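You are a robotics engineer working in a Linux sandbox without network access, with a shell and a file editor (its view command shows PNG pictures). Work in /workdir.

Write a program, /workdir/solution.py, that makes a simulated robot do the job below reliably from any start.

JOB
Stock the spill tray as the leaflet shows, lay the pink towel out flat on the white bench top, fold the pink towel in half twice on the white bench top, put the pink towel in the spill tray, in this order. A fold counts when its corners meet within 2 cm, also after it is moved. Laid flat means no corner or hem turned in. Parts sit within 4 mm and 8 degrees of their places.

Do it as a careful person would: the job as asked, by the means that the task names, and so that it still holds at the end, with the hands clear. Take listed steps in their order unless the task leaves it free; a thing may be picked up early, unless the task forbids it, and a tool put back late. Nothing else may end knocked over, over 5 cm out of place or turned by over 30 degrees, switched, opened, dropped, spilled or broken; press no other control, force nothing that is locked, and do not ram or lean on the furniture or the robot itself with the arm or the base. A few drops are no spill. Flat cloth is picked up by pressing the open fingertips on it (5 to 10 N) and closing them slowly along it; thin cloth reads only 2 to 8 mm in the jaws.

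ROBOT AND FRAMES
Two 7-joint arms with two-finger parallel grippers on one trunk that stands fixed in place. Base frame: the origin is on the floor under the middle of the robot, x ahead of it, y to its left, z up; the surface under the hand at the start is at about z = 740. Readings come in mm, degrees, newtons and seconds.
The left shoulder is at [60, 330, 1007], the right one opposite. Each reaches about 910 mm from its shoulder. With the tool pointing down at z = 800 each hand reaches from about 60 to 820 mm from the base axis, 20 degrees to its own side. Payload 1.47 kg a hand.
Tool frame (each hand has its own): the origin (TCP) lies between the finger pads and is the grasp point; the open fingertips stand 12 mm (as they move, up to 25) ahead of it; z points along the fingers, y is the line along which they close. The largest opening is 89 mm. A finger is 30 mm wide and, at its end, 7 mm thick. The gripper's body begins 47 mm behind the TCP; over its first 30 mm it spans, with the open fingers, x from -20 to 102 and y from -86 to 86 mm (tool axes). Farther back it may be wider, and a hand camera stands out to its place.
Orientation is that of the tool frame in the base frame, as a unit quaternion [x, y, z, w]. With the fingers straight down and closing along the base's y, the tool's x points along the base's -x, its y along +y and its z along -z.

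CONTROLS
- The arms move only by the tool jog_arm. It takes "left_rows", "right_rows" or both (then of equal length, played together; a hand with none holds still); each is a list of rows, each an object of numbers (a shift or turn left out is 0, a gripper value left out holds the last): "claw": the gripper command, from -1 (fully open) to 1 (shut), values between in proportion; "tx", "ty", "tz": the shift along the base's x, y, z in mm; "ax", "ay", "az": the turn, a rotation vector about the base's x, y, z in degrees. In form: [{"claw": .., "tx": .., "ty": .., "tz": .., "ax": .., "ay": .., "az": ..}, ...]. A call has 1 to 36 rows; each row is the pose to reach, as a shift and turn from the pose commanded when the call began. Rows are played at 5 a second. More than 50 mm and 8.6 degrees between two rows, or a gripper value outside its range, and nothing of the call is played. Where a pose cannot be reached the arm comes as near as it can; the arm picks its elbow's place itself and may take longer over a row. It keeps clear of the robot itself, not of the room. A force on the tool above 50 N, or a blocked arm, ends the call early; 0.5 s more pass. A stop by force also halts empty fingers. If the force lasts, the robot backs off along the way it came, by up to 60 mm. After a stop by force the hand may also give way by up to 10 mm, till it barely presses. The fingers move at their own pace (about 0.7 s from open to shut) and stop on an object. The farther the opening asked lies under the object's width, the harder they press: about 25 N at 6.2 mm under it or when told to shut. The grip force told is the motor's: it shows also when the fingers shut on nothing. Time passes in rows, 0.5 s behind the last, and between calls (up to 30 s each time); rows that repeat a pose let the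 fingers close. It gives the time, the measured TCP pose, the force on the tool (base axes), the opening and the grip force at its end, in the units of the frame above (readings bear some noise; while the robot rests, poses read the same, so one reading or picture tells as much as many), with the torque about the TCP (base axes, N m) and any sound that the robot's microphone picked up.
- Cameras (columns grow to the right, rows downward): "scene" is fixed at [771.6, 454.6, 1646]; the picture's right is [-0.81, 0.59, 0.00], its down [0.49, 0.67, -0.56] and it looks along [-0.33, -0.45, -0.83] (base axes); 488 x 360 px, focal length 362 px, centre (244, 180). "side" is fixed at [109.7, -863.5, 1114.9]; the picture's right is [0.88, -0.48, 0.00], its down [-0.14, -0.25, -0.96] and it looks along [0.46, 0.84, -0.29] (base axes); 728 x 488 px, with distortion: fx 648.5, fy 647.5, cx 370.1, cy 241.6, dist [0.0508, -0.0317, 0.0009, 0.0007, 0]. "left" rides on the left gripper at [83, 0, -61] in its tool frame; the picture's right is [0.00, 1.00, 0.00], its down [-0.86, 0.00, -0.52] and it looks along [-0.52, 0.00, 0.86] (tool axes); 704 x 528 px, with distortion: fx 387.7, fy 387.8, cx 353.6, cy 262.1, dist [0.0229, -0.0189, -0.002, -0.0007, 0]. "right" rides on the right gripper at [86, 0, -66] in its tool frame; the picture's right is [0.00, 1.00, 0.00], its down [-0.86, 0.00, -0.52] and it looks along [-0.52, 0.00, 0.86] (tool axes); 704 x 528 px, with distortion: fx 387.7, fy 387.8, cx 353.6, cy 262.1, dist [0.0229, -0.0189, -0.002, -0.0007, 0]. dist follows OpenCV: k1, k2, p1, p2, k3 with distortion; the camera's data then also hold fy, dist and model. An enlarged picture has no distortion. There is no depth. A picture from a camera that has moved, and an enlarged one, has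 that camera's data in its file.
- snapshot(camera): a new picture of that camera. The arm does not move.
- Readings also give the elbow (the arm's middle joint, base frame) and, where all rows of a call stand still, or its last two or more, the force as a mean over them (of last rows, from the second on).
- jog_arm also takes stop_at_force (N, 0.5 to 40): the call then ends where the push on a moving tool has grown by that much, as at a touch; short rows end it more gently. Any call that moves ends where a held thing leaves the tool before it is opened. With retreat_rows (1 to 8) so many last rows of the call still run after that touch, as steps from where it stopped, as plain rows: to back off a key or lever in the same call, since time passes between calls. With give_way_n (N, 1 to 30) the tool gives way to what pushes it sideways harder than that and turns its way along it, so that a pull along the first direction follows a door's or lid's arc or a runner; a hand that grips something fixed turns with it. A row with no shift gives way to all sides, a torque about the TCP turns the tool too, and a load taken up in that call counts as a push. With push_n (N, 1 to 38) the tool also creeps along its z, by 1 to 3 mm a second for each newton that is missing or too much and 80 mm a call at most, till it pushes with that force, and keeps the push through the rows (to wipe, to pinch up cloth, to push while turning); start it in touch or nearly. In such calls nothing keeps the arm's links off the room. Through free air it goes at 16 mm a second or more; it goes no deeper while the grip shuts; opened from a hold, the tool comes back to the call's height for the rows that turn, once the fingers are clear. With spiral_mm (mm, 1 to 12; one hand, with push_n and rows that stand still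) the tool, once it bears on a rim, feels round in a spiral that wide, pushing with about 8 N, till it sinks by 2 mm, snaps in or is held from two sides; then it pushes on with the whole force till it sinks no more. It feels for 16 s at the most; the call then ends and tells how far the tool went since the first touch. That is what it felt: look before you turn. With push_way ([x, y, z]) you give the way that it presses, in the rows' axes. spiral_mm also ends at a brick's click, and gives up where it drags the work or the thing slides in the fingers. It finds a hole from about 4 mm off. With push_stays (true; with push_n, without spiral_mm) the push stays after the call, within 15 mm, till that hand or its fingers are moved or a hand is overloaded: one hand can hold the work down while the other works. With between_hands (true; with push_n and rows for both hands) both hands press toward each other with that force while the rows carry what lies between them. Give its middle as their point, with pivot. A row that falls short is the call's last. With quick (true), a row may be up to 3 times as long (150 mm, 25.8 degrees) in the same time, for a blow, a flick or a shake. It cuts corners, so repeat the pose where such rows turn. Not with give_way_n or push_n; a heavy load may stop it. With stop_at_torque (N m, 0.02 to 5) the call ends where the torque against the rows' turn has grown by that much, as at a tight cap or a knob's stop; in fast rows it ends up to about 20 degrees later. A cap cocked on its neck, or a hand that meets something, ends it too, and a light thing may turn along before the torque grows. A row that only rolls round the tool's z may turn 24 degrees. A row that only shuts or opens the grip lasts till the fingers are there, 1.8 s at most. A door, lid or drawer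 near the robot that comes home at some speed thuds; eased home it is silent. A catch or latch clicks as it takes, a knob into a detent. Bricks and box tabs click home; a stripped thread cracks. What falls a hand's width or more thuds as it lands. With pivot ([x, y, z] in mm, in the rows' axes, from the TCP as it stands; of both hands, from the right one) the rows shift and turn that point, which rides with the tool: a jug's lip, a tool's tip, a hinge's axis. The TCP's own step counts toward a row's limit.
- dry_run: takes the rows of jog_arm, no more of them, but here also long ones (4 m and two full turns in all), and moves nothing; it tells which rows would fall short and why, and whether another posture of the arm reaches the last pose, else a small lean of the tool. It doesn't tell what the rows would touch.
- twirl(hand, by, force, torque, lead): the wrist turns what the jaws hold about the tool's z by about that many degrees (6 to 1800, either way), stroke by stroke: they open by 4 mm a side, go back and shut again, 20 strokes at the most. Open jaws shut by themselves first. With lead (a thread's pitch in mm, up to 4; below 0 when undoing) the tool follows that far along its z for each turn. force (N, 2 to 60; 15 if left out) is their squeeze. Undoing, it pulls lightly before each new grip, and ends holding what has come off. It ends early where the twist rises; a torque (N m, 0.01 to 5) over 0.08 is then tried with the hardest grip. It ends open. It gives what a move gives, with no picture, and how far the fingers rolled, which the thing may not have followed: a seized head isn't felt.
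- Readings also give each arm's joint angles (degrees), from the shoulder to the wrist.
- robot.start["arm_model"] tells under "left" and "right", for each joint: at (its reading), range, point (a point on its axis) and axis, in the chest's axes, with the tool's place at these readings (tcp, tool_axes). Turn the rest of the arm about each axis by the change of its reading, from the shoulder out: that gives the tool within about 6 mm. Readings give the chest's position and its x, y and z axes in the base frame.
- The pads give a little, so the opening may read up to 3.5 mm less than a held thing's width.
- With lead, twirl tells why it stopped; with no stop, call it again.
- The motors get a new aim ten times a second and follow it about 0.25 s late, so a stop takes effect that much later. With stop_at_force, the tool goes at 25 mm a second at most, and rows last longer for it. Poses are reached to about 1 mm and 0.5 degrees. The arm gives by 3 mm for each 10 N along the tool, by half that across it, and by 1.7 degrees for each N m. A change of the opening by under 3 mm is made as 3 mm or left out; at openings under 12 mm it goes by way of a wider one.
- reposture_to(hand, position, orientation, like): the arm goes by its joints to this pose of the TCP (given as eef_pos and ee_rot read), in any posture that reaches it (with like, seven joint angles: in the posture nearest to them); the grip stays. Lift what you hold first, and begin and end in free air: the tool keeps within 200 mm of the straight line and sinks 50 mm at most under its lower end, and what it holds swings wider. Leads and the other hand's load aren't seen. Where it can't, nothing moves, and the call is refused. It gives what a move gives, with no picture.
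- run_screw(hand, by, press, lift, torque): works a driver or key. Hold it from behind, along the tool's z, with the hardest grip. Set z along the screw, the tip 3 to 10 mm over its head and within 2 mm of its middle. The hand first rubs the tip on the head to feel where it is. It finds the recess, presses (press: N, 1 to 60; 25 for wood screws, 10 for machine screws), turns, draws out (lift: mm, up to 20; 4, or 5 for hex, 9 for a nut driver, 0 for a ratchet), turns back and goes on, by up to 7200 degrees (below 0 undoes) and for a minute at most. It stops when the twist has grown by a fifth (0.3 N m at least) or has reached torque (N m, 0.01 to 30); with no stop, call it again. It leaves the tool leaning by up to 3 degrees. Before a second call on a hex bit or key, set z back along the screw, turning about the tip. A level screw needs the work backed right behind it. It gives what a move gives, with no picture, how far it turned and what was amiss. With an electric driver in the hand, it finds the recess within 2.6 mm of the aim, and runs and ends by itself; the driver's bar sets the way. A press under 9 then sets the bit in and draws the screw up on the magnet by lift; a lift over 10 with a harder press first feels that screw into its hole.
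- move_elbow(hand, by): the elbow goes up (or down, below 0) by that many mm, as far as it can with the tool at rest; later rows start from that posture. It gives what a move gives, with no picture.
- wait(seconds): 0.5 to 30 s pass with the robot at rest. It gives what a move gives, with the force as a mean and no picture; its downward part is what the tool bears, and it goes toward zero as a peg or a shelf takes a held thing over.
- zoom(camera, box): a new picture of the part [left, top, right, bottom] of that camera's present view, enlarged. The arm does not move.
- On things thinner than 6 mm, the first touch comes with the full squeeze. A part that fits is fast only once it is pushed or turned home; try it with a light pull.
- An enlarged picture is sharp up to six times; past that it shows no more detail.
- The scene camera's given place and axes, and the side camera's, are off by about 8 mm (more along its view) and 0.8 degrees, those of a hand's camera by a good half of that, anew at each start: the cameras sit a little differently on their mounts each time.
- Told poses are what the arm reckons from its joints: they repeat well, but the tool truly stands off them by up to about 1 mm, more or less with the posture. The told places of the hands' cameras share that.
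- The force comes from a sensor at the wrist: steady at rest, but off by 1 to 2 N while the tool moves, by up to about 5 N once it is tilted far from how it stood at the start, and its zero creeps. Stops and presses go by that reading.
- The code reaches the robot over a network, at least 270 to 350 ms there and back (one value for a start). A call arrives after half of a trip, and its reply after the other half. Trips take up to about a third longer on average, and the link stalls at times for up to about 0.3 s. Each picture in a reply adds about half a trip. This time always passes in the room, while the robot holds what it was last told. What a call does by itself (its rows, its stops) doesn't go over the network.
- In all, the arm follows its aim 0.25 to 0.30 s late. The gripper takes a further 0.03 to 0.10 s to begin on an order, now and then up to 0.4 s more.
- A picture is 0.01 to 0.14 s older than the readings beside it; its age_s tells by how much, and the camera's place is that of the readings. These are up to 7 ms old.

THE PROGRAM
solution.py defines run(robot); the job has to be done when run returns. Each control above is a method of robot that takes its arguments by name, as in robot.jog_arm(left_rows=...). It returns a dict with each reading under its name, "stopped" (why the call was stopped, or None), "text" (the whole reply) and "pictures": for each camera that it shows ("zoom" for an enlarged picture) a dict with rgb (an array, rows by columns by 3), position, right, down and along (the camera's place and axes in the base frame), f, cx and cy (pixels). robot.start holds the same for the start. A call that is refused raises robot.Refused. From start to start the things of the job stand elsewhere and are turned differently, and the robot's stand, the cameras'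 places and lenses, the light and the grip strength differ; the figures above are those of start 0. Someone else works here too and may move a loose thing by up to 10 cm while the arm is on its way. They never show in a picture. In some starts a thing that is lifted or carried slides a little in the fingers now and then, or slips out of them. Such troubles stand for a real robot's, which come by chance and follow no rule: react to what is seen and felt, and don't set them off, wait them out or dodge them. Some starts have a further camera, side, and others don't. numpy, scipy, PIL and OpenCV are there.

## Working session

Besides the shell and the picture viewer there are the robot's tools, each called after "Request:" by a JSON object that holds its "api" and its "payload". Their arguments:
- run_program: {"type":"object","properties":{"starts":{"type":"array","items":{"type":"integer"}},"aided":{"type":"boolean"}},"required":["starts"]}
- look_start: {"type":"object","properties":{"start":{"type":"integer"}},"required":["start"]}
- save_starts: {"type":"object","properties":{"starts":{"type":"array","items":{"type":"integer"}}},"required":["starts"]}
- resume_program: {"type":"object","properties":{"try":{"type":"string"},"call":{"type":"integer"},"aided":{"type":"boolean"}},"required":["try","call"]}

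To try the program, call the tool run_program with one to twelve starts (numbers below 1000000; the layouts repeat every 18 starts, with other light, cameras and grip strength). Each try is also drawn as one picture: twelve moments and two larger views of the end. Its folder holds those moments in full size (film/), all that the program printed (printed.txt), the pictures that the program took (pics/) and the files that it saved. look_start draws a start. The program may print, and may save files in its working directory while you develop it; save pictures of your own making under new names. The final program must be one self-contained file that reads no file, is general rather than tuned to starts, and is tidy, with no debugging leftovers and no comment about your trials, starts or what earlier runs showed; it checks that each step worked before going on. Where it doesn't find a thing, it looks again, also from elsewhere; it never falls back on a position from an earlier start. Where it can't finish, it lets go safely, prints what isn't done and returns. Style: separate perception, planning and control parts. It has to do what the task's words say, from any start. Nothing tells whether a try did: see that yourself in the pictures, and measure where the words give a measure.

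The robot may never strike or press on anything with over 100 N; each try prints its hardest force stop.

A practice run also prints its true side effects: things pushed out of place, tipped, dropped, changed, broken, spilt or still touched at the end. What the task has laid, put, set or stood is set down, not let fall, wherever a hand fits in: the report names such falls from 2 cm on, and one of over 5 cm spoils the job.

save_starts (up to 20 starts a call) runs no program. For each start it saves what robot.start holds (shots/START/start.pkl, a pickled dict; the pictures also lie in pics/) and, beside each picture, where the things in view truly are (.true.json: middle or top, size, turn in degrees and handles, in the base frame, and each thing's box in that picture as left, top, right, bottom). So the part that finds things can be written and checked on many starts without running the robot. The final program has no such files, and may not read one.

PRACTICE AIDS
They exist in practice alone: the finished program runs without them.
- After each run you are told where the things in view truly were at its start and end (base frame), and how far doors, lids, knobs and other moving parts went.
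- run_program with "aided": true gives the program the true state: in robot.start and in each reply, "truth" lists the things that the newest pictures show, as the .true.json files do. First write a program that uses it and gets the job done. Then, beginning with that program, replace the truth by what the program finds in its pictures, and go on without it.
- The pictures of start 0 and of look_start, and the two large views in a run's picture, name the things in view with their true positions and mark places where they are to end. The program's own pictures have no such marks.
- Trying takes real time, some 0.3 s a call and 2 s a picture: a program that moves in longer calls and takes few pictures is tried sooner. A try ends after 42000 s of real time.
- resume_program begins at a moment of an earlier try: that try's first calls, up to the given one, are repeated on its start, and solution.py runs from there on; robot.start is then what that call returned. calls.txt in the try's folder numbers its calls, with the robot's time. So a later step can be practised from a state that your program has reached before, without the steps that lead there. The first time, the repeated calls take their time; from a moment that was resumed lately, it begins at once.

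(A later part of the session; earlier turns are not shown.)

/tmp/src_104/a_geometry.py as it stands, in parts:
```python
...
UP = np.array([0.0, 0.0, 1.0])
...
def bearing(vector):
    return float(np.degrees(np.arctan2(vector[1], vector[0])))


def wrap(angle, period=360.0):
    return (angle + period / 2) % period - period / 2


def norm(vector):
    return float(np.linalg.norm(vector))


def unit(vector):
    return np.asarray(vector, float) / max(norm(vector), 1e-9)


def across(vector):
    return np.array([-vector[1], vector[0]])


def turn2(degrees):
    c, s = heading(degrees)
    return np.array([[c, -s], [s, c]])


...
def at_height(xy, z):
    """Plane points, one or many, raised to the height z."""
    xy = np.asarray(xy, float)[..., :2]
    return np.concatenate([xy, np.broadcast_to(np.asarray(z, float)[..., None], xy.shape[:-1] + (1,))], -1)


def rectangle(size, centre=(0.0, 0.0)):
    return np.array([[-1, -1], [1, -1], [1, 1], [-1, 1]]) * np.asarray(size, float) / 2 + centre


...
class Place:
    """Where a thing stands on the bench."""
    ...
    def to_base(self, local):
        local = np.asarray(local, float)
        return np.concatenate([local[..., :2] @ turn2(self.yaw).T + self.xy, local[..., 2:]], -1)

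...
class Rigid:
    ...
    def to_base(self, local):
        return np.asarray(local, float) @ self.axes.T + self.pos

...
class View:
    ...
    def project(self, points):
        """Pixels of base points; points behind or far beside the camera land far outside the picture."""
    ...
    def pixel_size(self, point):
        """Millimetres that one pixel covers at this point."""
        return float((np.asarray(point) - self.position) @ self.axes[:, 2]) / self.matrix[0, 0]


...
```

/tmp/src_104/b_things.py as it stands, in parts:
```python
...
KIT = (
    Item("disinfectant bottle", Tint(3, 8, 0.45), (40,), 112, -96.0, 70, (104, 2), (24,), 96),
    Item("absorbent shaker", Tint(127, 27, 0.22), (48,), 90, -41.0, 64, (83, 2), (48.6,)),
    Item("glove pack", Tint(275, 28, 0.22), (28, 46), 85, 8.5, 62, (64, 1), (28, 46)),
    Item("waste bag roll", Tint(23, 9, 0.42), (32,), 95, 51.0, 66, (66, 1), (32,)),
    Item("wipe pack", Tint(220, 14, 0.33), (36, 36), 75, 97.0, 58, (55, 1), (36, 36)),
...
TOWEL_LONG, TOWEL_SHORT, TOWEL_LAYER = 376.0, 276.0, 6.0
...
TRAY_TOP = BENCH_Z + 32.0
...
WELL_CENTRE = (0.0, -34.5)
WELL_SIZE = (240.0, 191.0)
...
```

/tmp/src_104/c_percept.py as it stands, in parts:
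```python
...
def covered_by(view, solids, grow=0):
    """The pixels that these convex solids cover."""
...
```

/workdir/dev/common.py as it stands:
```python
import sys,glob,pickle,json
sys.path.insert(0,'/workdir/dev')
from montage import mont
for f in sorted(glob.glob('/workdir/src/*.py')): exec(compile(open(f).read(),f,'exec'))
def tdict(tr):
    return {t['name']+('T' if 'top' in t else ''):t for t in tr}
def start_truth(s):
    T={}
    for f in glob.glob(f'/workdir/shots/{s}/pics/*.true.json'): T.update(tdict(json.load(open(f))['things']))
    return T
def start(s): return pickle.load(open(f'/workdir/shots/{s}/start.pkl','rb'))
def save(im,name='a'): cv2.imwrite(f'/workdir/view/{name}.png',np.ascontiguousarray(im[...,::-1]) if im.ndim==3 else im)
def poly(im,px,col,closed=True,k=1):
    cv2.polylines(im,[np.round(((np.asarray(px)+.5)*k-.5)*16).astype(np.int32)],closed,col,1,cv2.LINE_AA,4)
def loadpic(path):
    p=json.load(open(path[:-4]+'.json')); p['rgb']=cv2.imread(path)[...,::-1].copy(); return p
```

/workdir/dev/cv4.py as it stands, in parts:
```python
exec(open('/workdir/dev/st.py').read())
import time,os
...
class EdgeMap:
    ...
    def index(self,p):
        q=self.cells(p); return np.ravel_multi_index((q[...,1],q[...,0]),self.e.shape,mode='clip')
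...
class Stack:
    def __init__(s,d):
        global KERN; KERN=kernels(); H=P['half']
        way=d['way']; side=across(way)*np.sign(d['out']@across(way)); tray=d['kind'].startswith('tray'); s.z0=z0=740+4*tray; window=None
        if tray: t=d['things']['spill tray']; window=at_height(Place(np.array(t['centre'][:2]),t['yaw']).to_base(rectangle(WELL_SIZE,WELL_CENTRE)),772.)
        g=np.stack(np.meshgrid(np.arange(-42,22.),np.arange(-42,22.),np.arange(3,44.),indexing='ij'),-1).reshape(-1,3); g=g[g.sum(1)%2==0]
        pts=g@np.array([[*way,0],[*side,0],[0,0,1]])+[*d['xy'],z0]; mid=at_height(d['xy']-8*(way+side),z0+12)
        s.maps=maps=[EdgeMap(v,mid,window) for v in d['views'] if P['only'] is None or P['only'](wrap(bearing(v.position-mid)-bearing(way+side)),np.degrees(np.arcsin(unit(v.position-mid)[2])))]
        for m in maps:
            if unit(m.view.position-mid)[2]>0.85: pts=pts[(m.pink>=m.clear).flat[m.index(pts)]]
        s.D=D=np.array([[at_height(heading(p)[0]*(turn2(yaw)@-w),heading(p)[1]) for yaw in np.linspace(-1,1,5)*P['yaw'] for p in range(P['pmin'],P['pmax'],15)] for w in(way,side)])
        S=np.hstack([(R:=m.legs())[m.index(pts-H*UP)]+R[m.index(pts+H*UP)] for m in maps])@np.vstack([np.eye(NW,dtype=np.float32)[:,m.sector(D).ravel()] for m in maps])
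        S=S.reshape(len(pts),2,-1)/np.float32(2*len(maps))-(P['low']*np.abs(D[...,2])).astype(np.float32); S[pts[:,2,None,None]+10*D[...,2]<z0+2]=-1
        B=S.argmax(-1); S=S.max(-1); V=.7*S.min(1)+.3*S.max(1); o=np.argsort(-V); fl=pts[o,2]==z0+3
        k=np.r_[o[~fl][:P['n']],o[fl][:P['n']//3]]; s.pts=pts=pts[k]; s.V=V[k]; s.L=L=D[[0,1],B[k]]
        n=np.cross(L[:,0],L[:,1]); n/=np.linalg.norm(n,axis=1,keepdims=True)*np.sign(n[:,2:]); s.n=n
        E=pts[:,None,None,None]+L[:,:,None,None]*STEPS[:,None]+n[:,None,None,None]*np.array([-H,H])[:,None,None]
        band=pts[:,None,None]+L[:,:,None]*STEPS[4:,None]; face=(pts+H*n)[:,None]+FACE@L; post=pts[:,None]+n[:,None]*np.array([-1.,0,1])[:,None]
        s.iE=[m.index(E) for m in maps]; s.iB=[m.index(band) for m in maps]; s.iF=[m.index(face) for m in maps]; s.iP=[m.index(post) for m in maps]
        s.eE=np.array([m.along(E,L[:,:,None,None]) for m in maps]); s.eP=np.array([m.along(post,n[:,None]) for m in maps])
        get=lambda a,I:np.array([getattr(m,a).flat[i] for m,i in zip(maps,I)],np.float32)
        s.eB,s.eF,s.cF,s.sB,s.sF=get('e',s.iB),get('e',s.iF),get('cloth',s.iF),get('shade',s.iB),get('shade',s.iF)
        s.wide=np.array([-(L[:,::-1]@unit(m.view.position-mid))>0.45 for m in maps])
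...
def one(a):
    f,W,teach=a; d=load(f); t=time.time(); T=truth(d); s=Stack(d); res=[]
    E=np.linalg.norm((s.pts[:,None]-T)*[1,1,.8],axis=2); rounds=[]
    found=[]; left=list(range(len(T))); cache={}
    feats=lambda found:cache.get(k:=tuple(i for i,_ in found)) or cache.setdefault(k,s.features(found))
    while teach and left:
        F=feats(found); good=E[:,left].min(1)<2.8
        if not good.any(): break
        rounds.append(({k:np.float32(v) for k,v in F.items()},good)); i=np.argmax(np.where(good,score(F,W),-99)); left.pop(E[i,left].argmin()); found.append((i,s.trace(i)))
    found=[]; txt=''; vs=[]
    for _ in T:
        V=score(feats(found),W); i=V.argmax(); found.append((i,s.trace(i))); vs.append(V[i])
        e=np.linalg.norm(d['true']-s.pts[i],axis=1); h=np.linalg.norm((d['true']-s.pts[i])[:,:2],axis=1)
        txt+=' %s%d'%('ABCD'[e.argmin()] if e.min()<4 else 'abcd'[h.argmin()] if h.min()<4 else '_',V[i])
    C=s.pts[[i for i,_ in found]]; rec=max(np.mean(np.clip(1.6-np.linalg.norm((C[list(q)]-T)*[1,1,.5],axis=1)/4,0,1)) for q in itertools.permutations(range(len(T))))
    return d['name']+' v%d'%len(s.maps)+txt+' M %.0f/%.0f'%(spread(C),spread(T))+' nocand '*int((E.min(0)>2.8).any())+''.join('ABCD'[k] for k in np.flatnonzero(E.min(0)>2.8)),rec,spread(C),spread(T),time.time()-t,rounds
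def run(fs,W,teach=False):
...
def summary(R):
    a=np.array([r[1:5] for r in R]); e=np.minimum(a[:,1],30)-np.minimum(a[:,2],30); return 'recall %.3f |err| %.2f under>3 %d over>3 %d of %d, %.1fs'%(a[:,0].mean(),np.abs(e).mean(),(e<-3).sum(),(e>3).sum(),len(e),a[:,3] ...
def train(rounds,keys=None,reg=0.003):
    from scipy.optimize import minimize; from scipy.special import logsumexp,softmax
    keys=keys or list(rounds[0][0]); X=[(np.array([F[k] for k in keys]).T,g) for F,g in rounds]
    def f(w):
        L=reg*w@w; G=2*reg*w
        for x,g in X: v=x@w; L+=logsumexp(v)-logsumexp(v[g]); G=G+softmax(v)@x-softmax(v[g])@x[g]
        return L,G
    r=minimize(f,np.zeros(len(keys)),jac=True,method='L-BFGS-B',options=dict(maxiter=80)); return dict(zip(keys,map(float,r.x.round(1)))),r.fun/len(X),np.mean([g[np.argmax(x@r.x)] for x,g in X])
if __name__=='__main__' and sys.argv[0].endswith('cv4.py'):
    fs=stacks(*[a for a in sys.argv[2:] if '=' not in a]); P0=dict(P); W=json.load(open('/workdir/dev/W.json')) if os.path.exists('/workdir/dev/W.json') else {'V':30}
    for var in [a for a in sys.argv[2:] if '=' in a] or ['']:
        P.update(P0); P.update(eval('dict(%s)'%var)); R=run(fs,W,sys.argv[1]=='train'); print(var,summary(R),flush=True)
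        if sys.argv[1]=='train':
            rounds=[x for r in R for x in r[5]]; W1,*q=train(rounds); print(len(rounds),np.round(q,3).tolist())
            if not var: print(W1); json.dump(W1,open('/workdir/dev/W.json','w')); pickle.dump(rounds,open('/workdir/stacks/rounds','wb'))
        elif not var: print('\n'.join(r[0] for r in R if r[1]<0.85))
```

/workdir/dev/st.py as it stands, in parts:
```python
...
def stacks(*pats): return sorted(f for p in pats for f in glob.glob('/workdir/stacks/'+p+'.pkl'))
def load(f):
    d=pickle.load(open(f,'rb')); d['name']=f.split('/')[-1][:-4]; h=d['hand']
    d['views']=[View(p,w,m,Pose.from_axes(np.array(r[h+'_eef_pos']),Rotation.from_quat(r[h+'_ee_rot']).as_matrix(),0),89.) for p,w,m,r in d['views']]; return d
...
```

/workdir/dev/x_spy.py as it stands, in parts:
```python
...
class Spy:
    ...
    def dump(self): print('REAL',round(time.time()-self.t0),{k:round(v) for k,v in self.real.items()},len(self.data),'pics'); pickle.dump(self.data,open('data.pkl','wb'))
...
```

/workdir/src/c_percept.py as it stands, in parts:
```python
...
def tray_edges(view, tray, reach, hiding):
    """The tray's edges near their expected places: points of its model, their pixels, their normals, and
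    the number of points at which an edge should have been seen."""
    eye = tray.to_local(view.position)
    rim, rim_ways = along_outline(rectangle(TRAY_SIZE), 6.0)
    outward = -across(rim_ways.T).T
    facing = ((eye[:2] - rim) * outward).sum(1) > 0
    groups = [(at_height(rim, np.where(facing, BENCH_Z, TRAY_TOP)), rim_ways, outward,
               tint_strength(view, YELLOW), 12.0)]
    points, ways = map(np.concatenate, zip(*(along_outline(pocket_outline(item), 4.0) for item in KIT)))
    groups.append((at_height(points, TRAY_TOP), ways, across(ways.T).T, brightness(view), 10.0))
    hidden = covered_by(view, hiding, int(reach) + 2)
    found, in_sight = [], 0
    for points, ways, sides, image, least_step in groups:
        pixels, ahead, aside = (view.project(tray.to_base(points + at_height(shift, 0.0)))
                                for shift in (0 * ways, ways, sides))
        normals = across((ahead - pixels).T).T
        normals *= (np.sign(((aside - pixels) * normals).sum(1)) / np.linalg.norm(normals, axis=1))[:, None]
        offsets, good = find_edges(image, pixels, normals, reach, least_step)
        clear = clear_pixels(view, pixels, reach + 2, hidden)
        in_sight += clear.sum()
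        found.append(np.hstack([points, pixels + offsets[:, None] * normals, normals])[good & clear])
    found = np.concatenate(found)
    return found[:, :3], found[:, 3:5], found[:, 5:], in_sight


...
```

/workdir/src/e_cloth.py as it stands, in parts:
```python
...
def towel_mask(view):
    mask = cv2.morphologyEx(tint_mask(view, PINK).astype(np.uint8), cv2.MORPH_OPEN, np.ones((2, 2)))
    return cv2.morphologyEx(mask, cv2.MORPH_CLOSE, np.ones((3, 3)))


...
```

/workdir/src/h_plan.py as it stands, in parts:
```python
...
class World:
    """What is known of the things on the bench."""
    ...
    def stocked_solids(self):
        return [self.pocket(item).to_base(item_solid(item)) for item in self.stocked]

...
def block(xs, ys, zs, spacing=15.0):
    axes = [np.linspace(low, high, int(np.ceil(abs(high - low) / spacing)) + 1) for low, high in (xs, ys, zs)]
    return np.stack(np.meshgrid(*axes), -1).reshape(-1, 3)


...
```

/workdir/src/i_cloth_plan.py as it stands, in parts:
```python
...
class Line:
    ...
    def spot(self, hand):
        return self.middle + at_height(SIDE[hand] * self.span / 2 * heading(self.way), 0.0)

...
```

```bash
cd /workdir && export OMP_NUM_THREADS=1 OPENBLAS_NUM_THREADS=1 && cat > dev/sel.py <<'E'
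import pickle,numpy as np,time
from scipy.optimize import minimize
R=pickle.load(open('/workdir/stacks/rounds','rb')); import json; W=json.load(open('/workdir/dev/W.json'))
for F,g in R:
    for p in('past','near','far'): F['own'+p]=(F['bot'+p]+F['top'+p])/2
    F['dshade']=F['fshade']-F['bshade']; F['ownall']=(F['ownnear']+F['ownfar'])/2; F['seenall']=(F['seennear']+F['seenfar'])/2; F['sharedall']=(F['sharednear']+F['sharedfar'])/2
keys=list(R[0][0]); X=[];G=[]
for F,g in R:
    v=sum(W[k]*F[k] for k in W); o=np.argsort(-v); o=np.r_[o[g[o]][:30],o[~g[o]]][:450]
    X.append(np.array([F[k][o] for k in keys]).T); G.append(g[o])
X=np.array(X,np.float32);G=np.array(G)
def fit(ks,w0=None,reg=0.003):
    x=np.ascontiguousarray(X[...,[keys.index(k) for k in ks]]).reshape(-1,len(ks))
    def f(w):
        v=(x@w.astype(np.float32)).reshape(G.shape).astype(float); e=np.exp(v-v.max(1,keepdims=True))+1e-30; a=e.sum(1,keepdims=True); b=(e*G).sum(1,keepdims=True)
        return np.log(a/b).sum()+reg*w@w,(e/a-e*G/b).astype(np.float32).ravel()@x+2*reg*w
    r=minimize(f,np.array([(w0 or {}).get(k,0.) for k in ks]),jac=True,method='L-BFGS-B',options=dict(maxiter=40))
    return r.fun/len(G),G[np.arange(len(G)),(x@r.x).reshape(G.shape).argmax(1)].mean(),dict(zip(ks,r.x.round(1).tolist()))
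print(fit(list(W),W)[:2])
ks=[k for k in W if k[:3] not in('bot','top')]+['ownpast','ownnear','ownfar']; w=fit(ks,W)[2]
while len(ks)>7:
    r=min(((fit([j for j in ks if j!=k],w),k) for k in ks),key=lambda a:a[0][0]); ks.remove(r[1]); w=r[0][2]; print(len(ks),r[1],round(r[0][0],3),round(r[0][1],3),w if len(ks) in(8,10,12,14) else '',flush=True)
E
time python3 dev/sel.py; sed -n 1,60p src/c_percept.py
```

```text
(np.float64(0.17721530581255227), np.float64(0.9597989949748744))
29 hidnear 0.186 0.965 
28 seenfar 0.186 0.965 
27 sharedpast 0.186 0.965 
26 skew 0.186 0.96 
25 hidpast 0.187 0.965 
24 bare 0.187 0.96 
23 bdark 0.187 0.96 
22 sharednear 0.187 0.96 
21 hidfar 0.188 0.955 
20 floor2 0.188 0.95 
19 minedge 0.188 0.955 
18 maxpast 0.189 0.955 
17 ownpast 0.189 0.955 
16 tilt 0.19 0.96 
15 seenpast 0.192 0.955 
14 face 0.195 0.945 {'minleg': 17.9, 'seennear': -15.1, 'sharedfar': -11.8, 'post': 9.9, 'band': -4.5, 'bshade': -5.8, 'fshade': 4.1, 'V': 17.5, 'floor': 3.6, 'floorlast': 2.1, 'dist': -3.0, 'close': -9.7, 'ownnear': 24.3, 'ownfar': 12.5}
13 bshade 0.197 0.95 
12 band 0.199 0.955 {'minleg': 17.8, 'seennear': -16.2, 'sharedfar': -11.2, 'post': 9.9, 'fshade': 3.6, 'V': 16.9, 'floor': 4.1, 'floorlast': 1.7, 'dist': -2.9, 'close': -10.2, 'ownnear': 25.8, 'ownfar': 13.3}
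11 floorlast 0.201 0.955 
10 fshade 0.207 0.95 {'minleg': 13.2, 'seennear': -17.0, 'sharedfar': -11.8, 'post': 8.7, 'V': 17.2, 'floor': 5.0, 'dist': -3.0, 'close': -8.1, 'ownnear': 29.1, 'ownfar': 10.4}
9 ownfar 0.215 0.95 
8 minleg 0.224 0.95 {'seennear': -15.0, 'sharedfar': -13.8, 'post': 8.0, 'V': 19.9, 'floor': 4.0, 'dist': -2.7, 'close': -8.0, 'ownnear': 35.4}
7 dist 0.238 0.955 

# ======================================================================================
# Perception: colours and edges
# ======================================================================================

def white_of(rgb):
    """A camera's colour cast, from a picture that shows much of the white bench."""
    some = np.asarray(rgb, np.float32)[::4, ::4].reshape(-1, 3)
    some = some[some.max(1) <= max(250, np.median(some.max(1)))]
    whites = some[some.min(1) >= np.percentile(some.min(1), 70)]
    return np.median(whites / whites.mean(1, keepdims=True), 0)


def colours(view):
    """The picture without its colour cast, as smoothed RGB and HSV arrays."""
    if not hasattr(view, "balanced"):
        view.balanced = cv2.GaussianBlur(view.rgb / view.white, (0, 0), 0.8)
        view.hsv = cv2.cvtColor(view.balanced / 255, cv2.COLOR_RGB2HSV)
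    return view.balanced, view.hsv


def tint_mask(view, tint):
    hue, saturation, value = cv2.split(colours(view)[1])
    return (np.abs(wrap(hue - tint.hue)) < tint.spread) & (saturation > tint.least_saturation) & (value > 0.14)


def tint_strength(view, tint):
    """How much of this hue each pixel holds; 0 for all greys."""
    weights = np.cos(np.radians(tint.hue - np.array([0.0, 120.0, 240.0]))) * 2 / 3
    return colours(view)[0] @ weights.astype(np.float32)


def brightness(view):
    return colours(view)[0] @ np.array([0.45, 0.45, 0.1], np.float32)


def hull_of(points):
    return cv2.convexHull(np.asarray(points, np.float32))[:, 0].astype(float)


def area_of(outline):
    return float(cv2.contourArea(np.asarray(outline, np.float32)))


def silhouette(view, solid):
    return hull_of(view.project(solid))


def covered_by(view, solids, grow=0):
    """The pixels that these convex solids cover."""
    mask = np.zeros(view.rgb.shape[:2], np.uint8)
    for solid in solids:
        if ((solid - view.position) @ view.axes[:, 2]).min() > 0:
            cv2.fillConvexPoly(mask, np.round(silhouette(view, solid)).astype(np.int32), 1)
    return cv2.dilate(mask, np.ones((2 * grow + 1,) * 2)) > 0


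def finger_mask(view):
    """The pixels that a hand's own fingers cover."""
    if not hasattr(view, "fingers"):
real	0m23.144s
user	0m23.031s
sys	0m0.100s
```

```bash
cd /workdir && grep -n "^def \|^class \|^# [A-Z]" src/c_percept.py src/d_percept2.py src/h_plan.py | cut -c1-150; sed -n '/^class World/,/^def /p' src/h_plan.py; sed -n '/^def is_seated/,/^def /p' src/d_percept2.py; cat dev/mkstacks.py
```

```text
src/c_percept.py:3:# Perception: colours and edges
src/c_percept.py:6:def white_of(rgb):
src/c_percept.py:14:def colours(view):
src/c_percept.py:22:def tint_mask(view, tint):
src/c_percept.py:27:def tint_strength(view, tint):
src/c_percept.py:33:def brightness(view):
src/c_percept.py:37:def hull_of(points):
src/c_percept.py:41:def area_of(outline):
src/c_percept.py:45:def silhouette(view, solid):
src/c_percept.py:49:def covered_by(view, solids, grow=0):
src/c_percept.py:58:def finger_mask(view):
src/c_percept.py:66:def along_outline(outline, spacing):
src/c_percept.py:76:def find_edges(image, pixels, normals, reach, least_step):
src/c_percept.py:93:def clear_pixels(view, pixels, margin, hidden=False):
src/c_percept.py:99:class LevelMap:
src/c_percept.py:126:# Perception: the tray, and the cameras' mounts
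src/c_percept.py:129:def tray_templates(yaw, cell):
src/c_percept.py:142:def spot_tray(view, near=None):
src/c_percept.py:164:def tray_edges(view, tray, reach, hiding):
src/c_percept.py:190:def fit_tray(views, tray, place_doubt=50.0, free_mount=False, hiding=(), reaches=(14.0, 9.0, 5.0, 2.5, 2.0)):
src/c_percept.py:222:def refine_tray(view, tray, hiding):
src/d_percept2.py:3:# Perception: the leaflet, the bench's edge and the items
src/d_percept2.py:6:def spot_leaflet(views, tray):
src/d_percept2.py:32:def spot_front_edge(views, tray):
src/d_percept2.py:52:def overlap(first, second):
src/d_percept2.py:58:def middle_of(outline):
src/d_percept2.py:63:def blobs(view, item):
src/d_percept2.py:74:def edge_share(view, solids, slack):
src/d_percept2.py:85:def coloured_parts(item, axes, level):
src/d_percept2.py:91:def likeness(view, item, frame, part, blob):
src/d_percept2.py:99:def mark_contrast(view, item, frame):
src/d_percept2.py:110:def end_for_end(item, frame):
src/d_percept2.py:114:def as_before(view, item, frame, before):
src/d_percept2.py:121:def attitudes(item, fallen):
src/d_percept2.py:129:def spot_item(view, item, levels_at, fallen):
src/d_percept2.py:155:def spot_in_hand(view, item, held):
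src/d_percept2.py:187:def fit_outline(view, image, solid_at, guess, doubt):
src/d_percept2.py:213:def fit_top(view, item, frame):
src/d_percept2.py:225:def is_seated(view, item, pocket):
src/h_plan.py:3:# Planning: what is where, reach and clearance
src/h_plan.py:16:class World:
src/h_plan.py:59:class Obstacles:
src/h_plan.py:69:class Relief:
src/h_plan.py:89:def block(xs, ys, zs, spacing=15.0):
src/h_plan.py:94:def hand_points(opening):
src/h_plan.py:105:def in_reach(hand, pose):
src/h_plan.py:113:def middle_yaw(hand, xy):
src/h_plan.py:118:def wound(hand, xy, yaw):
src/h_plan.py:123:def can_take(hand, pose):
src/h_plan.py:130:def route(hand, start, goal, world, opening, load=None, but=()):
src/h_plan.py:153:def drawn_in(hand, pose):
src/h_plan.py:162:def viewing(hand, point, height, yaw, aside=0.0, slant=17.0):
src/h_plan.py:170:def aiming(hand, pos, point, twist=0.0, slant=17.0):
src/h_plan.py:178:# Planning: moving the items
src/h_plan.py:186:class Grasp:
src/h_plan.py:211:def upright_holds(item, frame, leans):
src/h_plan.py:221:def lying_holds(item, frame):
src/h_plan.py:240:def grasps(world, hand, item, frame, for_pocket=False, count=None):
src/h_plan.py:265:def pocket_pose(world, item):
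src/h_plan.py:279:def righting(grasp):
src/h_plan.py:285:def is_handy(world, item, frame):
src/h_plan.py:293:def relay_pose(world, item, grasp):
src/h_plan.py:301:def setting_down(world, item, grasp, axes):
src/h_plan.py:327:def dragging(world, item, frame):
class World:
    """What is known of the things on the bench."""
    tray: Place = None
    leaflet: Place = None
    front_x: float = None
    towel: np.ndarray = None
    loose: dict = field(default_factory=dict)
    stocked: list = field(default_factory=list)
    unreached: list = field(default_factory=list)

    @property
    def well(self):
        return self.tray.to_base(rectangle(WELL_SIZE, WELL_CENTRE))

    def pocket(self, item):
        """The item's pose when it is seated."""
        return Frame(self.tray.to_base([item.pocket_x, POCKET_Y, TRAY_FLOOR]), turn3(self.tray.yaw * UP))

    def stocked_solids(self):
        return [self.pocket(item).to_base(item_solid(item)) for item in self.stocked]

    def solids(self, but=(), towel=True, tray=True):
        found = [frame.to_base(item_solid(item)) for item, frame in self.loose.items() if item not in but]
        found += self.stocked_solids() + [self.leaflet.to_base(leaflet_solid())]
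        if tray:
            found += tray_parts(self.tray)
        if towel and self.towel is not None:
            found.append(prism(self.towel, BENCH_Z, BENCH_Z + 60))
        return found

    def levels_at(self, xy):
        """The heights at which a thing about here could rest; none if it is off the bench or out of reach."""
        if (xy[0] < self.front_x - 25 or min(norm(xy - SHOULDER[hand][:2]) for hand in HANDS) > 880
                or outside_by(rectangle(LEAFLET_FOOT), self.leaflet.to_local(xy))[0] < -15):
            return []
        on_tray = self.tray.to_local(xy)
        if outside_by(rectangle(TRAY_SIZE), on_tray)[0] < 0:
            return [TRAY_FLOOR] + [TRAY_TOP] * int(on_tray[1] > 35)
        if self.towel is not None and outside_by(self.towel, xy)[0] < -15:
            return [BENCH_Z, BENCH_Z + 20, BENCH_Z + 40]
        return [BENCH_Z]


class Obstacles:
    def __init__(self, solids):
        self.faces = [np.unique(ConvexHull(solid).equations.round(4), axis=0) for solid in solids]

    def gap(self, points):
        """The least distance from these points to any obstacle, or a little less."""
        points = np.reshape(points, (-1, 3))
        return min((float((points @ f[:, :3].T + f[:, 3]).max(1).min()) for f in self.faces), default=np.inf)


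class Relief:
    """How high a point has to be, over each spot of the bench, to keep a margin from all that stands there."""

    def __init__(self, solids, margin=18.0):
        self.grid = LevelMap((-200, -1100), (1300, 1100), margin / 3)
        self.tops = np.full(self.grid.points.shape[:2], BENCH_Z + margin)
        disc = cv2.getStructuringElement(cv2.MORPH_ELLIPSE, (7, 7))
        for solid in solids:
            near = cv2.dilate(self.grid.fill(hull_of(solid[:, :2])).astype(np.uint8), disc) > 0
            faces = ConvexHull(solid).equations
            faces = faces[faces[:, 2] > 0.1]
            tops = ((margin - faces[:, 3] - self.grid.points[near] @ faces[:, :2].T) / faces[:, 2]).min(1)
            self.tops[near] = np.maximum(self.tops[near], tops)

    def lift(self, points):
        """How far these points have to rise, all together, to be clear."""
        cells = np.clip(np.round(self.grid.to_cells(points)).astype(int), 0, np.array(self.tops.shape[::-1]) - 1)
        return float((self.tops[cells[..., 1], cells[..., 0]] - points[..., 2]).max())


def block(xs, ys, zs, spacing=15.0):
def is_seated(view, item, pocket):
    """Whether the picture shows the item's top where it is when the item stands in its pocket."""
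    face = pocket.to_base(at_height(cross_section(item.tinted_size), item.height))
    top = covered_by(view, [face])
    tinted = tint_mask(view, replace(item.tint, least_saturation=0.6 * item.tint.least_saturation))
    return bool(view.shows(view.project(face)).all() and tinted[top].mean() > 0.55
                and edge_share(view, [face], 3.0) > 0.6)
"""mkstacks.py runs: collect the close views into stacks/<run>_<id>.pkl"""
exec(open('/workdir/dev/common.py').read())
import os; os.makedirs('/workdir/stacks',exist_ok=True)
for run in sorted(r for p in sys.argv[1:] for r in glob.glob('/workdir/runs/'+p)):
    if not os.path.exists(run+'/data.pkl'): continue
    S={}
    for e in pickle.load(open(run+'/data.pkl','rb')):
        if 'kind' in e: S.setdefault(e['stack'],[]).append(e)
    for k,es in S.items():
        t=[t for e in es for t in e['truth'] if t['name']=='pink towel']
        if not t or not es[0]['order']: continue
        d={a:es[0][a] for a in('kind','xy','out','way','outline','cycle','hand')}; d['true']=np.array(t[-1]['own_corners'])[es[0]['order']]
        d['things']={t['name']:t for e in es for t in e['truth'] if 'centre' in t}
        d['views']=[(e['pic'],e['white'],e['mount'],e['reading']) for e in es]
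        pickle.dump(d,open('/workdir/stacks/%s_%s_%02d_%s.pkl'%(run.split('/')[-1][:3],run.split('start')[1],k,d['kind']),'wb'))
```

```bash
cd /workdir && export OMP_NUM_THREADS=1 OPENBLAS_NUM_THREADS=1 && cat > src/f_corners.py <<'E'


# ======================================================================================
# Perception: the corners of the folded towel
#
# The hem of each layer shows as two thin edges, one over the other. A corner is a spot where, in close views
# from all sides at once, such edges come in along two legs and end.
# ======================================================================================

CELL = 0.5
SECTORS = 36
HEM = np.array([-2.4, 2.4])
LEG_STEPS = np.array([1.0, 2.5, 4.0, 6.0, 8.0, 10.0])
CORNER_WEIGHTS = {"votes": 17.2, "near_edges": 29.1, "far_edges": 10.4, "weaker_leg": 13.2, "upright_edge": 8.7,
                  "in_sight": -17.0, "taken": -11.8, "first_on_floor": 5.0, "apart": -0.15, "same": -8.1}


def leg_filter(degrees, length=10.0):
    """A filter for an edge that leaves a spot in this direction and does not go on behind it."""
    span = np.arange(-length - CELL, length + 2 * CELL, CELL)
    along, aside = np.moveaxis(np.stack(np.meshgrid(span, span), -1) @ turn2(degrees), -1, 0)
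    line = np.exp(-0.5 * (aside / 0.45) ** 2)
    ahead, behind = line * ((along > 0.3) & (along < length)), line * ((along < -1.5) & (along > -6))
    return (ahead / ahead.sum() - 0.6 * behind / behind.sum()).astype(np.float32)


def thin_edges(rgb, pixel_size):
    """How surely each pixel lies on a thin edge, and twice the angle of the slope there, as a vector."""
    image = cv2.transform(np.log(rgb.astype(np.float32) + 12), 1.5 * np.eye(3) - 0.5 / 3)
    image = cv2.GaussianBlur(image, (0, 0), 0.25 / pixel_size)
    dx, dy = (cv2.Sobel(image, -1, *order, scale=1 / (8 * pixel_size)) for order in ((1, 0), (0, 1)))
    doubled = cv2.GaussianBlur(np.dstack([(dx * dx - dy * dy).mean(2), (2 * dx * dy).mean(2)]), (0, 0), 0.3 / pixel_size)
    disc = cv2.getStructuringElement(cv2.MORPH_ELLIPSE, (int(2.5 / pixel_size) | 1,) * 2)
    slope = cv2.morphologyEx(np.sqrt(np.linalg.norm(doubled, axis=2)), cv2.MORPH_TOPHAT, disc)
    return slope ** 2 / (slope ** 2 + 0.02 ** 2), doubled


class EdgeMap:
    """The towel's thin edges in a close view of a point, by their direction, in cells of one size.
    What the hidden pixels show does not count."""

    def __init__(self, view, point, hidden):
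        self.view, self.point = view, point
        size = np.round(np.array(view.rgb.shape[1::-1]) * view.pixel_size(point) / CELL).astype(int)
        self.scale = size / view.rgb.shape[1::-1]
        edges = thin_edges(cv2.resize(view.rgb, 2 * size, interpolation=cv2.INTER_AREA), CELL / 2)
        strength, doubled, cloth, hidden = (cv2.resize(image, size, interpolation=cv2.INTER_AREA)
                                            for image in (*edges, towel_mask(view), hidden.astype(np.uint8)))
        self.hidden = np.pad(hidden[1:-1, 1:-1] > 0, 1, constant_values=True)
        self.may_be_cloth = self.hidden | (cv2.dilate(cloth, np.ones((9, 9))) > 0)
        strength *= cv2.dilate(cloth, np.ones((21, 21))) * ~self.hidden
        angle = np.arctan2(doubled[..., 1], doubled[..., 0])
        self.edges = np.array([cv2.dilate(strength * np.exp(-7 * (1 + np.cos(angle - way))), np.ones((3, 3)))
                               for way in np.arange(SECTORS, dtype=np.float32) * 4 * np.pi / SECTORS])

    def cells(self, points):
        return np.round((self.view.project(points) + 0.5) * self.scale - 0.5).astype(np.int32)

    def index(self, points):
        cells = self.cells(points)
        return np.ravel_multi_index((cells[..., 1], cells[..., 0]), self.hidden.shape, mode="clip")

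    def sector(self, ways):
        seen = self.view.project(self.point + ways) - self.view.project(self.point)
        return np.round(np.arctan2(seen[..., 1], seen[..., 0]) / (2 * np.pi) * SECTORS).astype(int) % SECTORS

    def along(self, points, ways):
        """How surely edges run these ways at these points."""
        return self.edges.reshape(SECTORS, -1)[self.sector(ways), self.index(points)]

    def legs_at(self, points):
        """How surely a hem leaves each point, for each sector of directions."""
        legs = np.dstack([cv2.filter2D(edges, -1, leg_filter(360 * k / SECTORS)) for k, edges in enumerate(self.edges)])
        return sum(legs.reshape(-1, SECTORS)[self.index(points + z * UP)] for z in HEM) / len(HEM)

    def marks_of(self, hems):
        """Below which height each cell is hidden by the layers with these hems, and which cells the hems take up."""
        heights, taken = np.where(self.hidden, np.inf, 0.0), np.zeros(self.hidden.shape, np.uint8)
        for hem, z in itertools.product(hems, HEM):
            corner = hem[len(hem) // 2]
            layer = self.cells(np.vstack([hem, hem[0] + hem[-1] - corner]) + z * UP)
            heights = np.maximum(heights, cv2.fillPoly(np.zeros_like(heights), [layer], corner[2]))
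            cv2.polylines(taken, [layer[:-1]], False, 1, 5)
        return heights, taken > 0


class CornerFinder:
    """Finds corners of the towel that lie on a level about a spot and jut out these two ways."""

    def __init__(self, maps, spot, outwards):
        self.maps, self.floor = maps, spot[2] + TOWEL_LAYER / 2
        self.ways = np.array([[at_height(level * (turn2(yaw) @ -outward), up) for yaw in range(-20, 21, 10)
                               for level, up in map(heading, range(-60, 61, 15))] for outward in outwards])
        steps = np.mgrid[-48:24, -48:24, 3:44].reshape(3, -1).T
        points = spot + steps[steps.sum(1) % 2 == 0] @ np.vstack([at_height(outwards, 0.0), UP])
        for edge_map in maps:
            if unit(edge_map.view.position - edge_map.point)[2] > 0.85:
                points = points[edge_map.may_be_cloth.flat[edge_map.index(points)]]
        self.points, self.legs, self.votes = self.candidates(np.vstack([points, spot]))
        normals = np.cross(self.legs[:, 0], self.legs[:, 1])
        normals /= np.linalg.norm(normals, axis=1, keepdims=True)
        uprights = self.points[:, None] + normals[:, None] * np.array([[-1.0], [0.0], [1.0]])
        self.upright_edge = np.mean([edge_map.along(uprights, normals[:, None]) for edge_map in maps], (0, 2))
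        # By view, candidate, leg, lower or upper edge, and step along the leg.
        legs = self.legs[:, :, None, None]
        hems = (self.points[:, None] + normals[:, None] * HEM[:, None])[:, None, :, None] + legs * LEG_STEPS[:, None]
        self.hem_cells = [edge_map.index(hems) for edge_map in maps]
        self.hem_edges = np.array([edge_map.along(hems, legs) for edge_map in maps])

    def candidates(self, points, count=1500):
        """The points that two hems most surely leave, with the ways of those and the votes for them."""
        sectors = np.vstack([np.eye(SECTORS, dtype=np.float32)[:, m.sector(self.ways).ravel()] for m in self.maps])
        votes = (np.hstack([m.legs_at(points) for m in self.maps]) @ sectors).reshape(len(points), 2, -1) / len(self.maps)
        votes -= 0.03 * np.abs(self.ways[..., 2])
        votes[points[:, 2, None, None] + LEG_STEPS[-1] * self.ways[..., 2] < self.floor - 1] = -1
        total = np.sort(votes.max(2), 1) @ [0.7, 0.3]
        order = np.argsort(-total)
        on_floor = points[order, 2] == self.floor
        best = np.append(order[~on_floor][:count], order[on_floor][:count // 3])
        return points[best], self.ways[[0, 1], votes[best].argmax(2)], total[best]

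    def hem_through(self, index):
        """The hem on both sides of a candidate, followed step by step."""
        sides = []
        for way, ways in zip(self.legs[index], self.ways):
            side = [self.points[index] + 8 * way]
            for _ in range(6):
                ahead = side[-1] + ways[:, None, None] * np.arange(2, 13, 2)[:, None] + HEM[:, None, None] * UP
                edges = np.mean([edge_map.along(ahead, ways[:, None, None]) for edge_map in self.maps], (0, 2, 3))
                way = ways[np.argmax(edges + 0.25 * ways @ way)]
                side.append(side[-1] + 8 * way)
            sides.append(side)
        return np.array(sides[0][::-1] + [self.points[index]] + sides[1])

    def evidence(self, found):
        """What speaks for and against each candidate's being a further corner beside those found."""
        hems = [self.hem_through(index) for index in found]
        heights, taken = (np.array([marks.flat[cells] for marks, cells in zip(kind, self.hem_cells)])
                          for kind in zip(*(edge_map.marks_of(hems) for edge_map in self.maps)))
        in_sight = (heights < self.points[:, 2, None, None, None] + 1.5) & ~taken
        edges = (self.hem_edges * in_sight).mean((0, 3))
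        offsets = self.points[:, None] - self.points[found]
        return {"votes": self.votes, "near_edges": edges[..., :3].mean((1, 2)), "far_edges": edges[..., 3:].mean((1, 2)),
                "weaker_leg": edges.mean(2).min(1), "upright_edge": self.upright_edge,
                "in_sight": in_sight[..., :3].mean((0, 2, 3, 4)), "taken": taken[..., 3:].mean((0, 2, 3, 4)),
                "first_on_floor": (self.points[:, 2] == self.floor) * (self.points[found, 2] > self.floor + 1).all(),
                "apart": np.linalg.norm(offsets[..., :2], axis=2).min(1) if found else 0 * self.votes,
                "same": np.exp(-(offsets ** 2).sum(2) / 4.5 ** 2).max(1, initial=0)}

    def find(self, count):
        """So many corners, and the score of each."""
        found, scores = [], []
        for _ in range(count):
            score = sum(CORNER_WEIGHTS[name] * value for name, value in self.evidence(found).items())
            found.append(int(score.argmax()))
            scores.append(score.max())
        return self.points[found], np.array(scores)


def hidden_in_well(view, tray, standing):
    """The pixels that cannot show the inside of the tray's well, for its rim and what stands in its rack."""
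    opening = tray.to_base(at_height(rectangle(WELL_SIZE, WELL_CENTRE), TRAY_TOP))
    return ~covered_by(view, [opening]) | covered_by(
        view, [at_height(solid, np.maximum(solid[:, 2], TRAY_TOP)) for solid in standing])
E
cat > dev/cv5.py <<'E'
exec(open('/workdir/dev/st.py').read())
import time,os
P=dict(only=None)
def finder(d):
    way=d['way']; side=across(way)*np.sign(d['out']@across(way)); tray=d['kind'].startswith('tray'); z0=740+4*tray; mid=at_height(d['xy']-8*(way+side),z0+12)
    if tray: t=d['things']['spill tray']; w=World(Place(np.array(t['centre'][:2]),t['yaw']),stocked=list(KIT))
    vs=[v for v in d['views'] if P['only'] is None or P['only'](wrap(bearing(v.position-mid)-bearing(way+side)),np.degrees(np.arcsin(unit(v.position-mid)[2])))]
    return CornerFinder([EdgeMap(v,mid,hidden_in_well(v,w.tray,w.stocked_solids()) if tray else covered_by(v,[])) for v in vs],at_height(d['xy'],z0),np.array([way,side]))
def truth(d): return d['true'][np.linalg.norm(d['true'][:,:2]-d['xy'],axis=1)<(100 if d['kind']=='strip' else 999)]
def spread(c): c=np.array(c)[:,:2]; return np.linalg.norm(c[:,None]-c,axis=2).max()
def score(F): return sum(CORNER_WEIGHTS[k]*F[k] for k in F)
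def one(a):
    f,teach=a; d=load(f); t=time.time(); T=truth(d); s=finder(d)
    E=np.linalg.norm((s.points[:,None]-T)*[1,1,.8],axis=2); rounds=[]; found=[]; left=list(range(len(T)))
    while teach and left:
        F=s.evidence(found); good=E[:,left].min(1)<2.8
        if not good.any(): break
        rounds.append(({k:np.float32(v) for k,v in F.items()},good)); i=int(np.argmax(np.where(good,score(F),-99))); left.pop(E[i,left].argmin()); found.append(i)
        if not left: rounds.append(({k:np.float32(v) for k,v in s.evidence(found).items()},good&False))
    C,S=s.find(len(T)+1); txt=''
    for c,v in zip(C,S):
        e=np.linalg.norm(d['true']-c,axis=1); h=np.linalg.norm((d['true']-c)[:,:2],axis=1)
        txt+=' %s%.0f'%('ABCD'[e.argmin()] if e.min()<4 else 'abcd'[h.argmin()] if h.min()<4 else '_',v)
    C=C[:-1]; rec=max(np.mean(np.clip(1.6-np.linalg.norm((C[list(q)]-T)*[1,1,.5],axis=1)/4,0,1)) for q in itertools.permutations(range(len(T))))
    return d['name'][4:]+' v%d'%len(s.maps)+txt+' M %.0f/%.0f'%(spread(C),spread(T))+' nocand '*int((E.min(0)>2.8).any())+''.join('ABCD'[k] for k in np.flatnonzero(E.min(0)>2.8)),rec,spread(C),spread(T),time.time()-t,rounds,S
def runall(fs,teach=False):
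    from multiprocessing import Pool; cv2.setNumThreads(1)
    with Pool(2) as p: return p.map(one,[(f,teach) for f in fs],1)
def summary(R):
    a=np.array([r[1:5] for r in R]); e=np.minimum(a[:,1],30)-np.minimum(a[:,2],30); return 'recall %.3f |err| %.2f under>3 %d over>3 %d of %d, %.1fs'%(a[:,0].mean(),np.abs(e).mean(),(e<-3).sum(),(e>3).sum(),len(e),a[:,3].mean())
def train(rounds,reg=0.003):
    """softmax over the candidates and a 'none' option, whose score is the last weight"""
    from scipy.optimize import minimize; from scipy.special import logsumexp,softmax
    keys=list(rounds[0][0]); n=len(keys); X=[(np.block([[np.array([F[k] for k in keys]).T,np.zeros((len(g),1))],[np.zeros((1,n)),np.ones((1,1))]]),np.r_[g,not g.any()]) for F,g in rounds]
    def f(w):
        L=reg*w[:n]@w[:n]; G=2*reg*np.r_[w[:n],0]
        for x,g in X: v=x@w; L+=logsumexp(v)-logsumexp(v[g]); G=G+softmax(v)@x-softmax(v[g])@x[g]
        return L,G
    r=minimize(f,np.r_[[CORNER_WEIGHTS[k] for k in keys],15],jac=True,method='L-BFGS-B',options=dict(maxiter=80)); return dict(zip(keys+['none'],map(float,r.x.round(2)))),r.fun/len(X),np.mean([g[np.argmax(x@r.x)] for x,g in X])
if sys.argv[0].endswith('cv5.py'):
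    fs=stacks(*[a for a in sys.argv[2:] if '=' not in a])
    for var in [a for a in sys.argv[2:] if '=' in a] or ['']:
        P.update(eval('dict(%s)'%var)); R=runall(fs,sys.argv[1]=='train'); print(var,summary(R),flush=True)
        if sys.argv[1]=='train':
            rounds=[x for r in R for x in r[5]]; print(len(rounds),train(rounds)); pickle.dump(rounds,open('/workdir/stacks/rounds5','wb'))
        else:
            print('\n'.join(r[0] for r in R if r[1]<0.85)); print('least true',np.sort([r[6][:-1].min() for r in R if r[1]>=0.85])[:14],'extra',np.sort([r[6][-1] for r in R])[-10:])
E
time python3 dev/cv5.py train '*tray2' '*bench'; for r in runs/129_*; do echo $r $(wc -l < $r/calls.txt 2>/dev/null) $(grep -o '^  \[[0-9]*' $r/log.txt | tail -1) $(du -sm $r | cut -f1); done; df -h /workdir | tail -1
```

```text
 recall 0.951 |err| 0.99 under>3 1 over>3 3 of 50, 1.6s
248 ({'votes': 4.7, 'near_edges': 29.62, 'far_edges': 2.36, 'weaker_leg': 15.99, 'upright_edge': 15.46, 'in_sight': -18.15, 'taken': -5.6, 'first_on_floor': 2.64, 'apart': -0.12, 'same': -13.34, 'none': 7.9}, np.float64(0.300881178701574), np.float64(0.9274193548387096))
runs/129_start72 1300 [1300 400
runs/129_start73 1419 [1419 530
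runs/129_start74 217 [217 80
runs/129_start75 1355 [1355 509
runs/129_start76 1023 [1023 295
runs/129_start77 [1278 194
runs/129_start78 [1264 196
runs/129_start79 1347 [1347 476
runs/129_start80 1413 [1413 448
runs/129_start81 1253 [1251 418
runs/129_start82 [1261 196
runs/129_start83 1274 [1274 407
/dev/vda        252G   17G   65G  21% /
real	0m44.752s
user	1m20.708s
sys	0m3.472s
bash: runs/129_start77/calls.txt: No such file or directory
bash: runs/129_start78/calls.txt: No such file or directory
bash: runs/129_start82/calls.txt: No such file or directory
```

```bash
cd /workdir && export OMP_NUM_THREADS=1 OPENBLAS_NUM_THREADS=1 && python3 dev/cv5.py test '*tray' '*bench' 'x=0' "x=CORNER_WEIGHTS.update({'votes': 4.7, 'near_edges': 29.62, 'far_edges': 2.36, 'weaker_leg': 15.99, 'upright_edge': 15.46, 'in_sight': -18.15, 'taken': -5.6, 'first_on_floor': 2.64, 'apart': -0.12, 'same': -13.34})" | cut -c1-60,200-330; ls runs/129_start77 runs/129_start77/* | head -20
```

```text
x=0 recall 0.961 |err| 0.69 under>3 0 over>3 1 of 50, 1.4s
72_14_tray v8 C48 B41 D23 d4 B3 M 33/31
79_03_bench v8 C40 D25 A21 _1 c0 M 29/19
79_04_tray v7 D50 B38 _5 d2 b2 M 34/187 nocand A
79_09_tray v7 D44 B37 C16 _6 d3 M 50/33
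81_04_tray v7 C49 B30 D23 _5 c4 M 50/30
83_09_tray v8 B48 D29 _22 C22 _6 M 26/26 nocand A
least true [ 5.1  7.2  7.7  7.9  8.9 11.  11.9 12.3 13.1 13.
x=CORNER_WEIGHTS.update({'votes': 4.7, 'near_edges': 29.62, same': -13.34}) recall 0.962 |err| 0.58 under>3 0 over>3 1 of 50, 1.4s
72_14_tray v8 C36 B31 D18 _5 d3 M 33/31
73_09_tray v8 C38 A20 D19 _6 d4 M 23/24
79_03_bench v8 D34 C30 A16 _3 _2 M 22/19
79_04_tray v7 B39 D34 _6 C3 _2 M 34/187 nocand A
79_09_tray v7 D33 B25 C12 _5 _4 M 34/33
81_04_tray v7 C40 B25 D20 _5 d2 M 31/30
83_09_tray v8 B37 D23 C17 _4 _4 M 27/26 nocand A
least true [ 5.5  5.9  6.7  7.1  7.3  9.9 10.4 10.9 11.  12.
runs/129_start77/log.txt
runs/129_start77/printed.txt
runs/129_start77/solution.py

runs/129_start77:
log.txt
pics
printed.txt
solution.py

runs/129_start77/pics:
000_left.json
000_left.png
000_right.json
000_right.png
000_scene.json
000_scene.png
000_side.json
000_side.png
007_scene.json
```

```bash
cd /workdir && cat dev/fp7.py; sed -n '/^def viewing/,/^def aiming/p' src/h_plan.py; sed -n '/^def edge_share/,/^def col/p' src/d_percept2.py; sed -n 1,14p src/h_plan.py; tail -3 runs/129_start77/log.txt | cut -c1-200; cat runs/129_start77/printed.txt | tail -5
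```

```text
src=open('/workdir/dev/fp.py').read(); exec(src[:src.index("if __name__")])
for k in sorted(S):
    room=Room(world_of(S[k])); out=[]; tray=room.world.tray
    pk=fake((137,183),(425,125),0); p=into_tray(room,pk,heading(90))
    for end in(-1,1):
        on=end*heading(tray.yaw); xy=tray.to_base(WELL_CENTRE)+85*on+3*across(on)
        for turn in(90,-90):
            g=Spine(at_height(xy,TRAY_FLOOR),on,wound('right',xy,bearing(on)+turn))
            ok=all(room.fits({"right":[g.pose(*s)]},s[3],gap=2.0) for s in LAY_IN+LET_STACK_GO)
            d=min(norm(g.pose(*s).to_base([0,0,-247])-SHOULDER['right']) for s in LAY_IN)
            out.append('%s%d%s'%('+' if ok else '-',d,'*' if p and p[1].way@on>0 and abs(p[1].yaw-g.yaw)<1 else ' '))
        out.append('v%d |'%len(inspection(room, at_height(xy + STACK_LANE * across(on), TRAY_FLOOR), turn2(45) @ on)[1]))
    print('%2d'%k,*out,tray.xy.round(),round(tray.yaw))
def viewing(hand, point, height, yaw, aside=0.0, slant=17.0):
    """A pose whose camera is that high over the point and has it in the clear part of its picture."""
    forward = heading(yaw)
    eye = np.asarray(point)[:2] - height * np.tan(np.radians(slant)) * forward + aside * across(forward)
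    pos = at_height(eye + CAMERA_IN_TOOL[0] * forward, point[2] + height + CAMERA_IN_TOOL[2])
    return drawn_in(hand, Pose(pos, wound(hand, pos, yaw)))


def aiming(hand, pos, point, twist=0.0, slant=17.0):
def edge_share(view, solids, slack):
    """How much of these solids' outlines runs within so many millimetres of an edge in the picture, from 0 to 1."""
    pixels, ways = map(np.concatenate, zip(*(along_outline(silhouette(view, solid), 3.0) for solid in solids)))
    reach = max(2.0, round(slack / view.pixel_size(solids[0].mean(0))))
    steps = np.arange(-reach - 1.5, reach + 1.6)
    profile = sample(colours(view)[0], pixels[:, None] + steps[None, :, None] * across(ways.T).T[:, None])
    change = np.linalg.norm(profile[:, 3:] - profile[:, :-3], axis=2).max(1)
    seen = view.shows(pixels, reach + 2)
    return float(np.clip(change[seen] / 8 - 0.5, 0, 1).sum() / max(seen.sum(), 0.7 * len(seen)))


def coloured_parts(item, axes, level):

# ======================================================================================
# Planning: what is where, reach and clearance
# ======================================================================================

SHOULDER = {hand: np.array([60.0, 330.0 * SIDE[hand], 1007.0]) for hand in HANDS}
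ARM_SPAN = (150.0, 634.0)
WRIST_BEHIND_TCP, WRIST_OFFSET = 247.0, 76.0
TRUNK_FRONT, TRUNK_TOP = 205.0, 1150.0
CAMERA_IN_TOOL = np.array([85.0, 0.0, -63.0])
HIGH_Z = 1100.0
ROOM_TO_SLIDE = 30.0


  [1273] smooth [3.6, 4.5] {'l':[[-12,12,-9],[-24,22,-22]],'r':[[-8,-9,-13],[-18,-14,-23]]}
  [1278 t2672] observe f0 cover 1.01 mid [510 219] ang 0 sides [374 277 378 273] mis [ 3 12  2] dbt 0.0 | open 0.99 top 749 z[0, 6, 3, 5] d01,12,23,30,02,13 [377, 273, 372, 269, 462, 462]
PAR 4 {'p': 'A', 's': 0}
```

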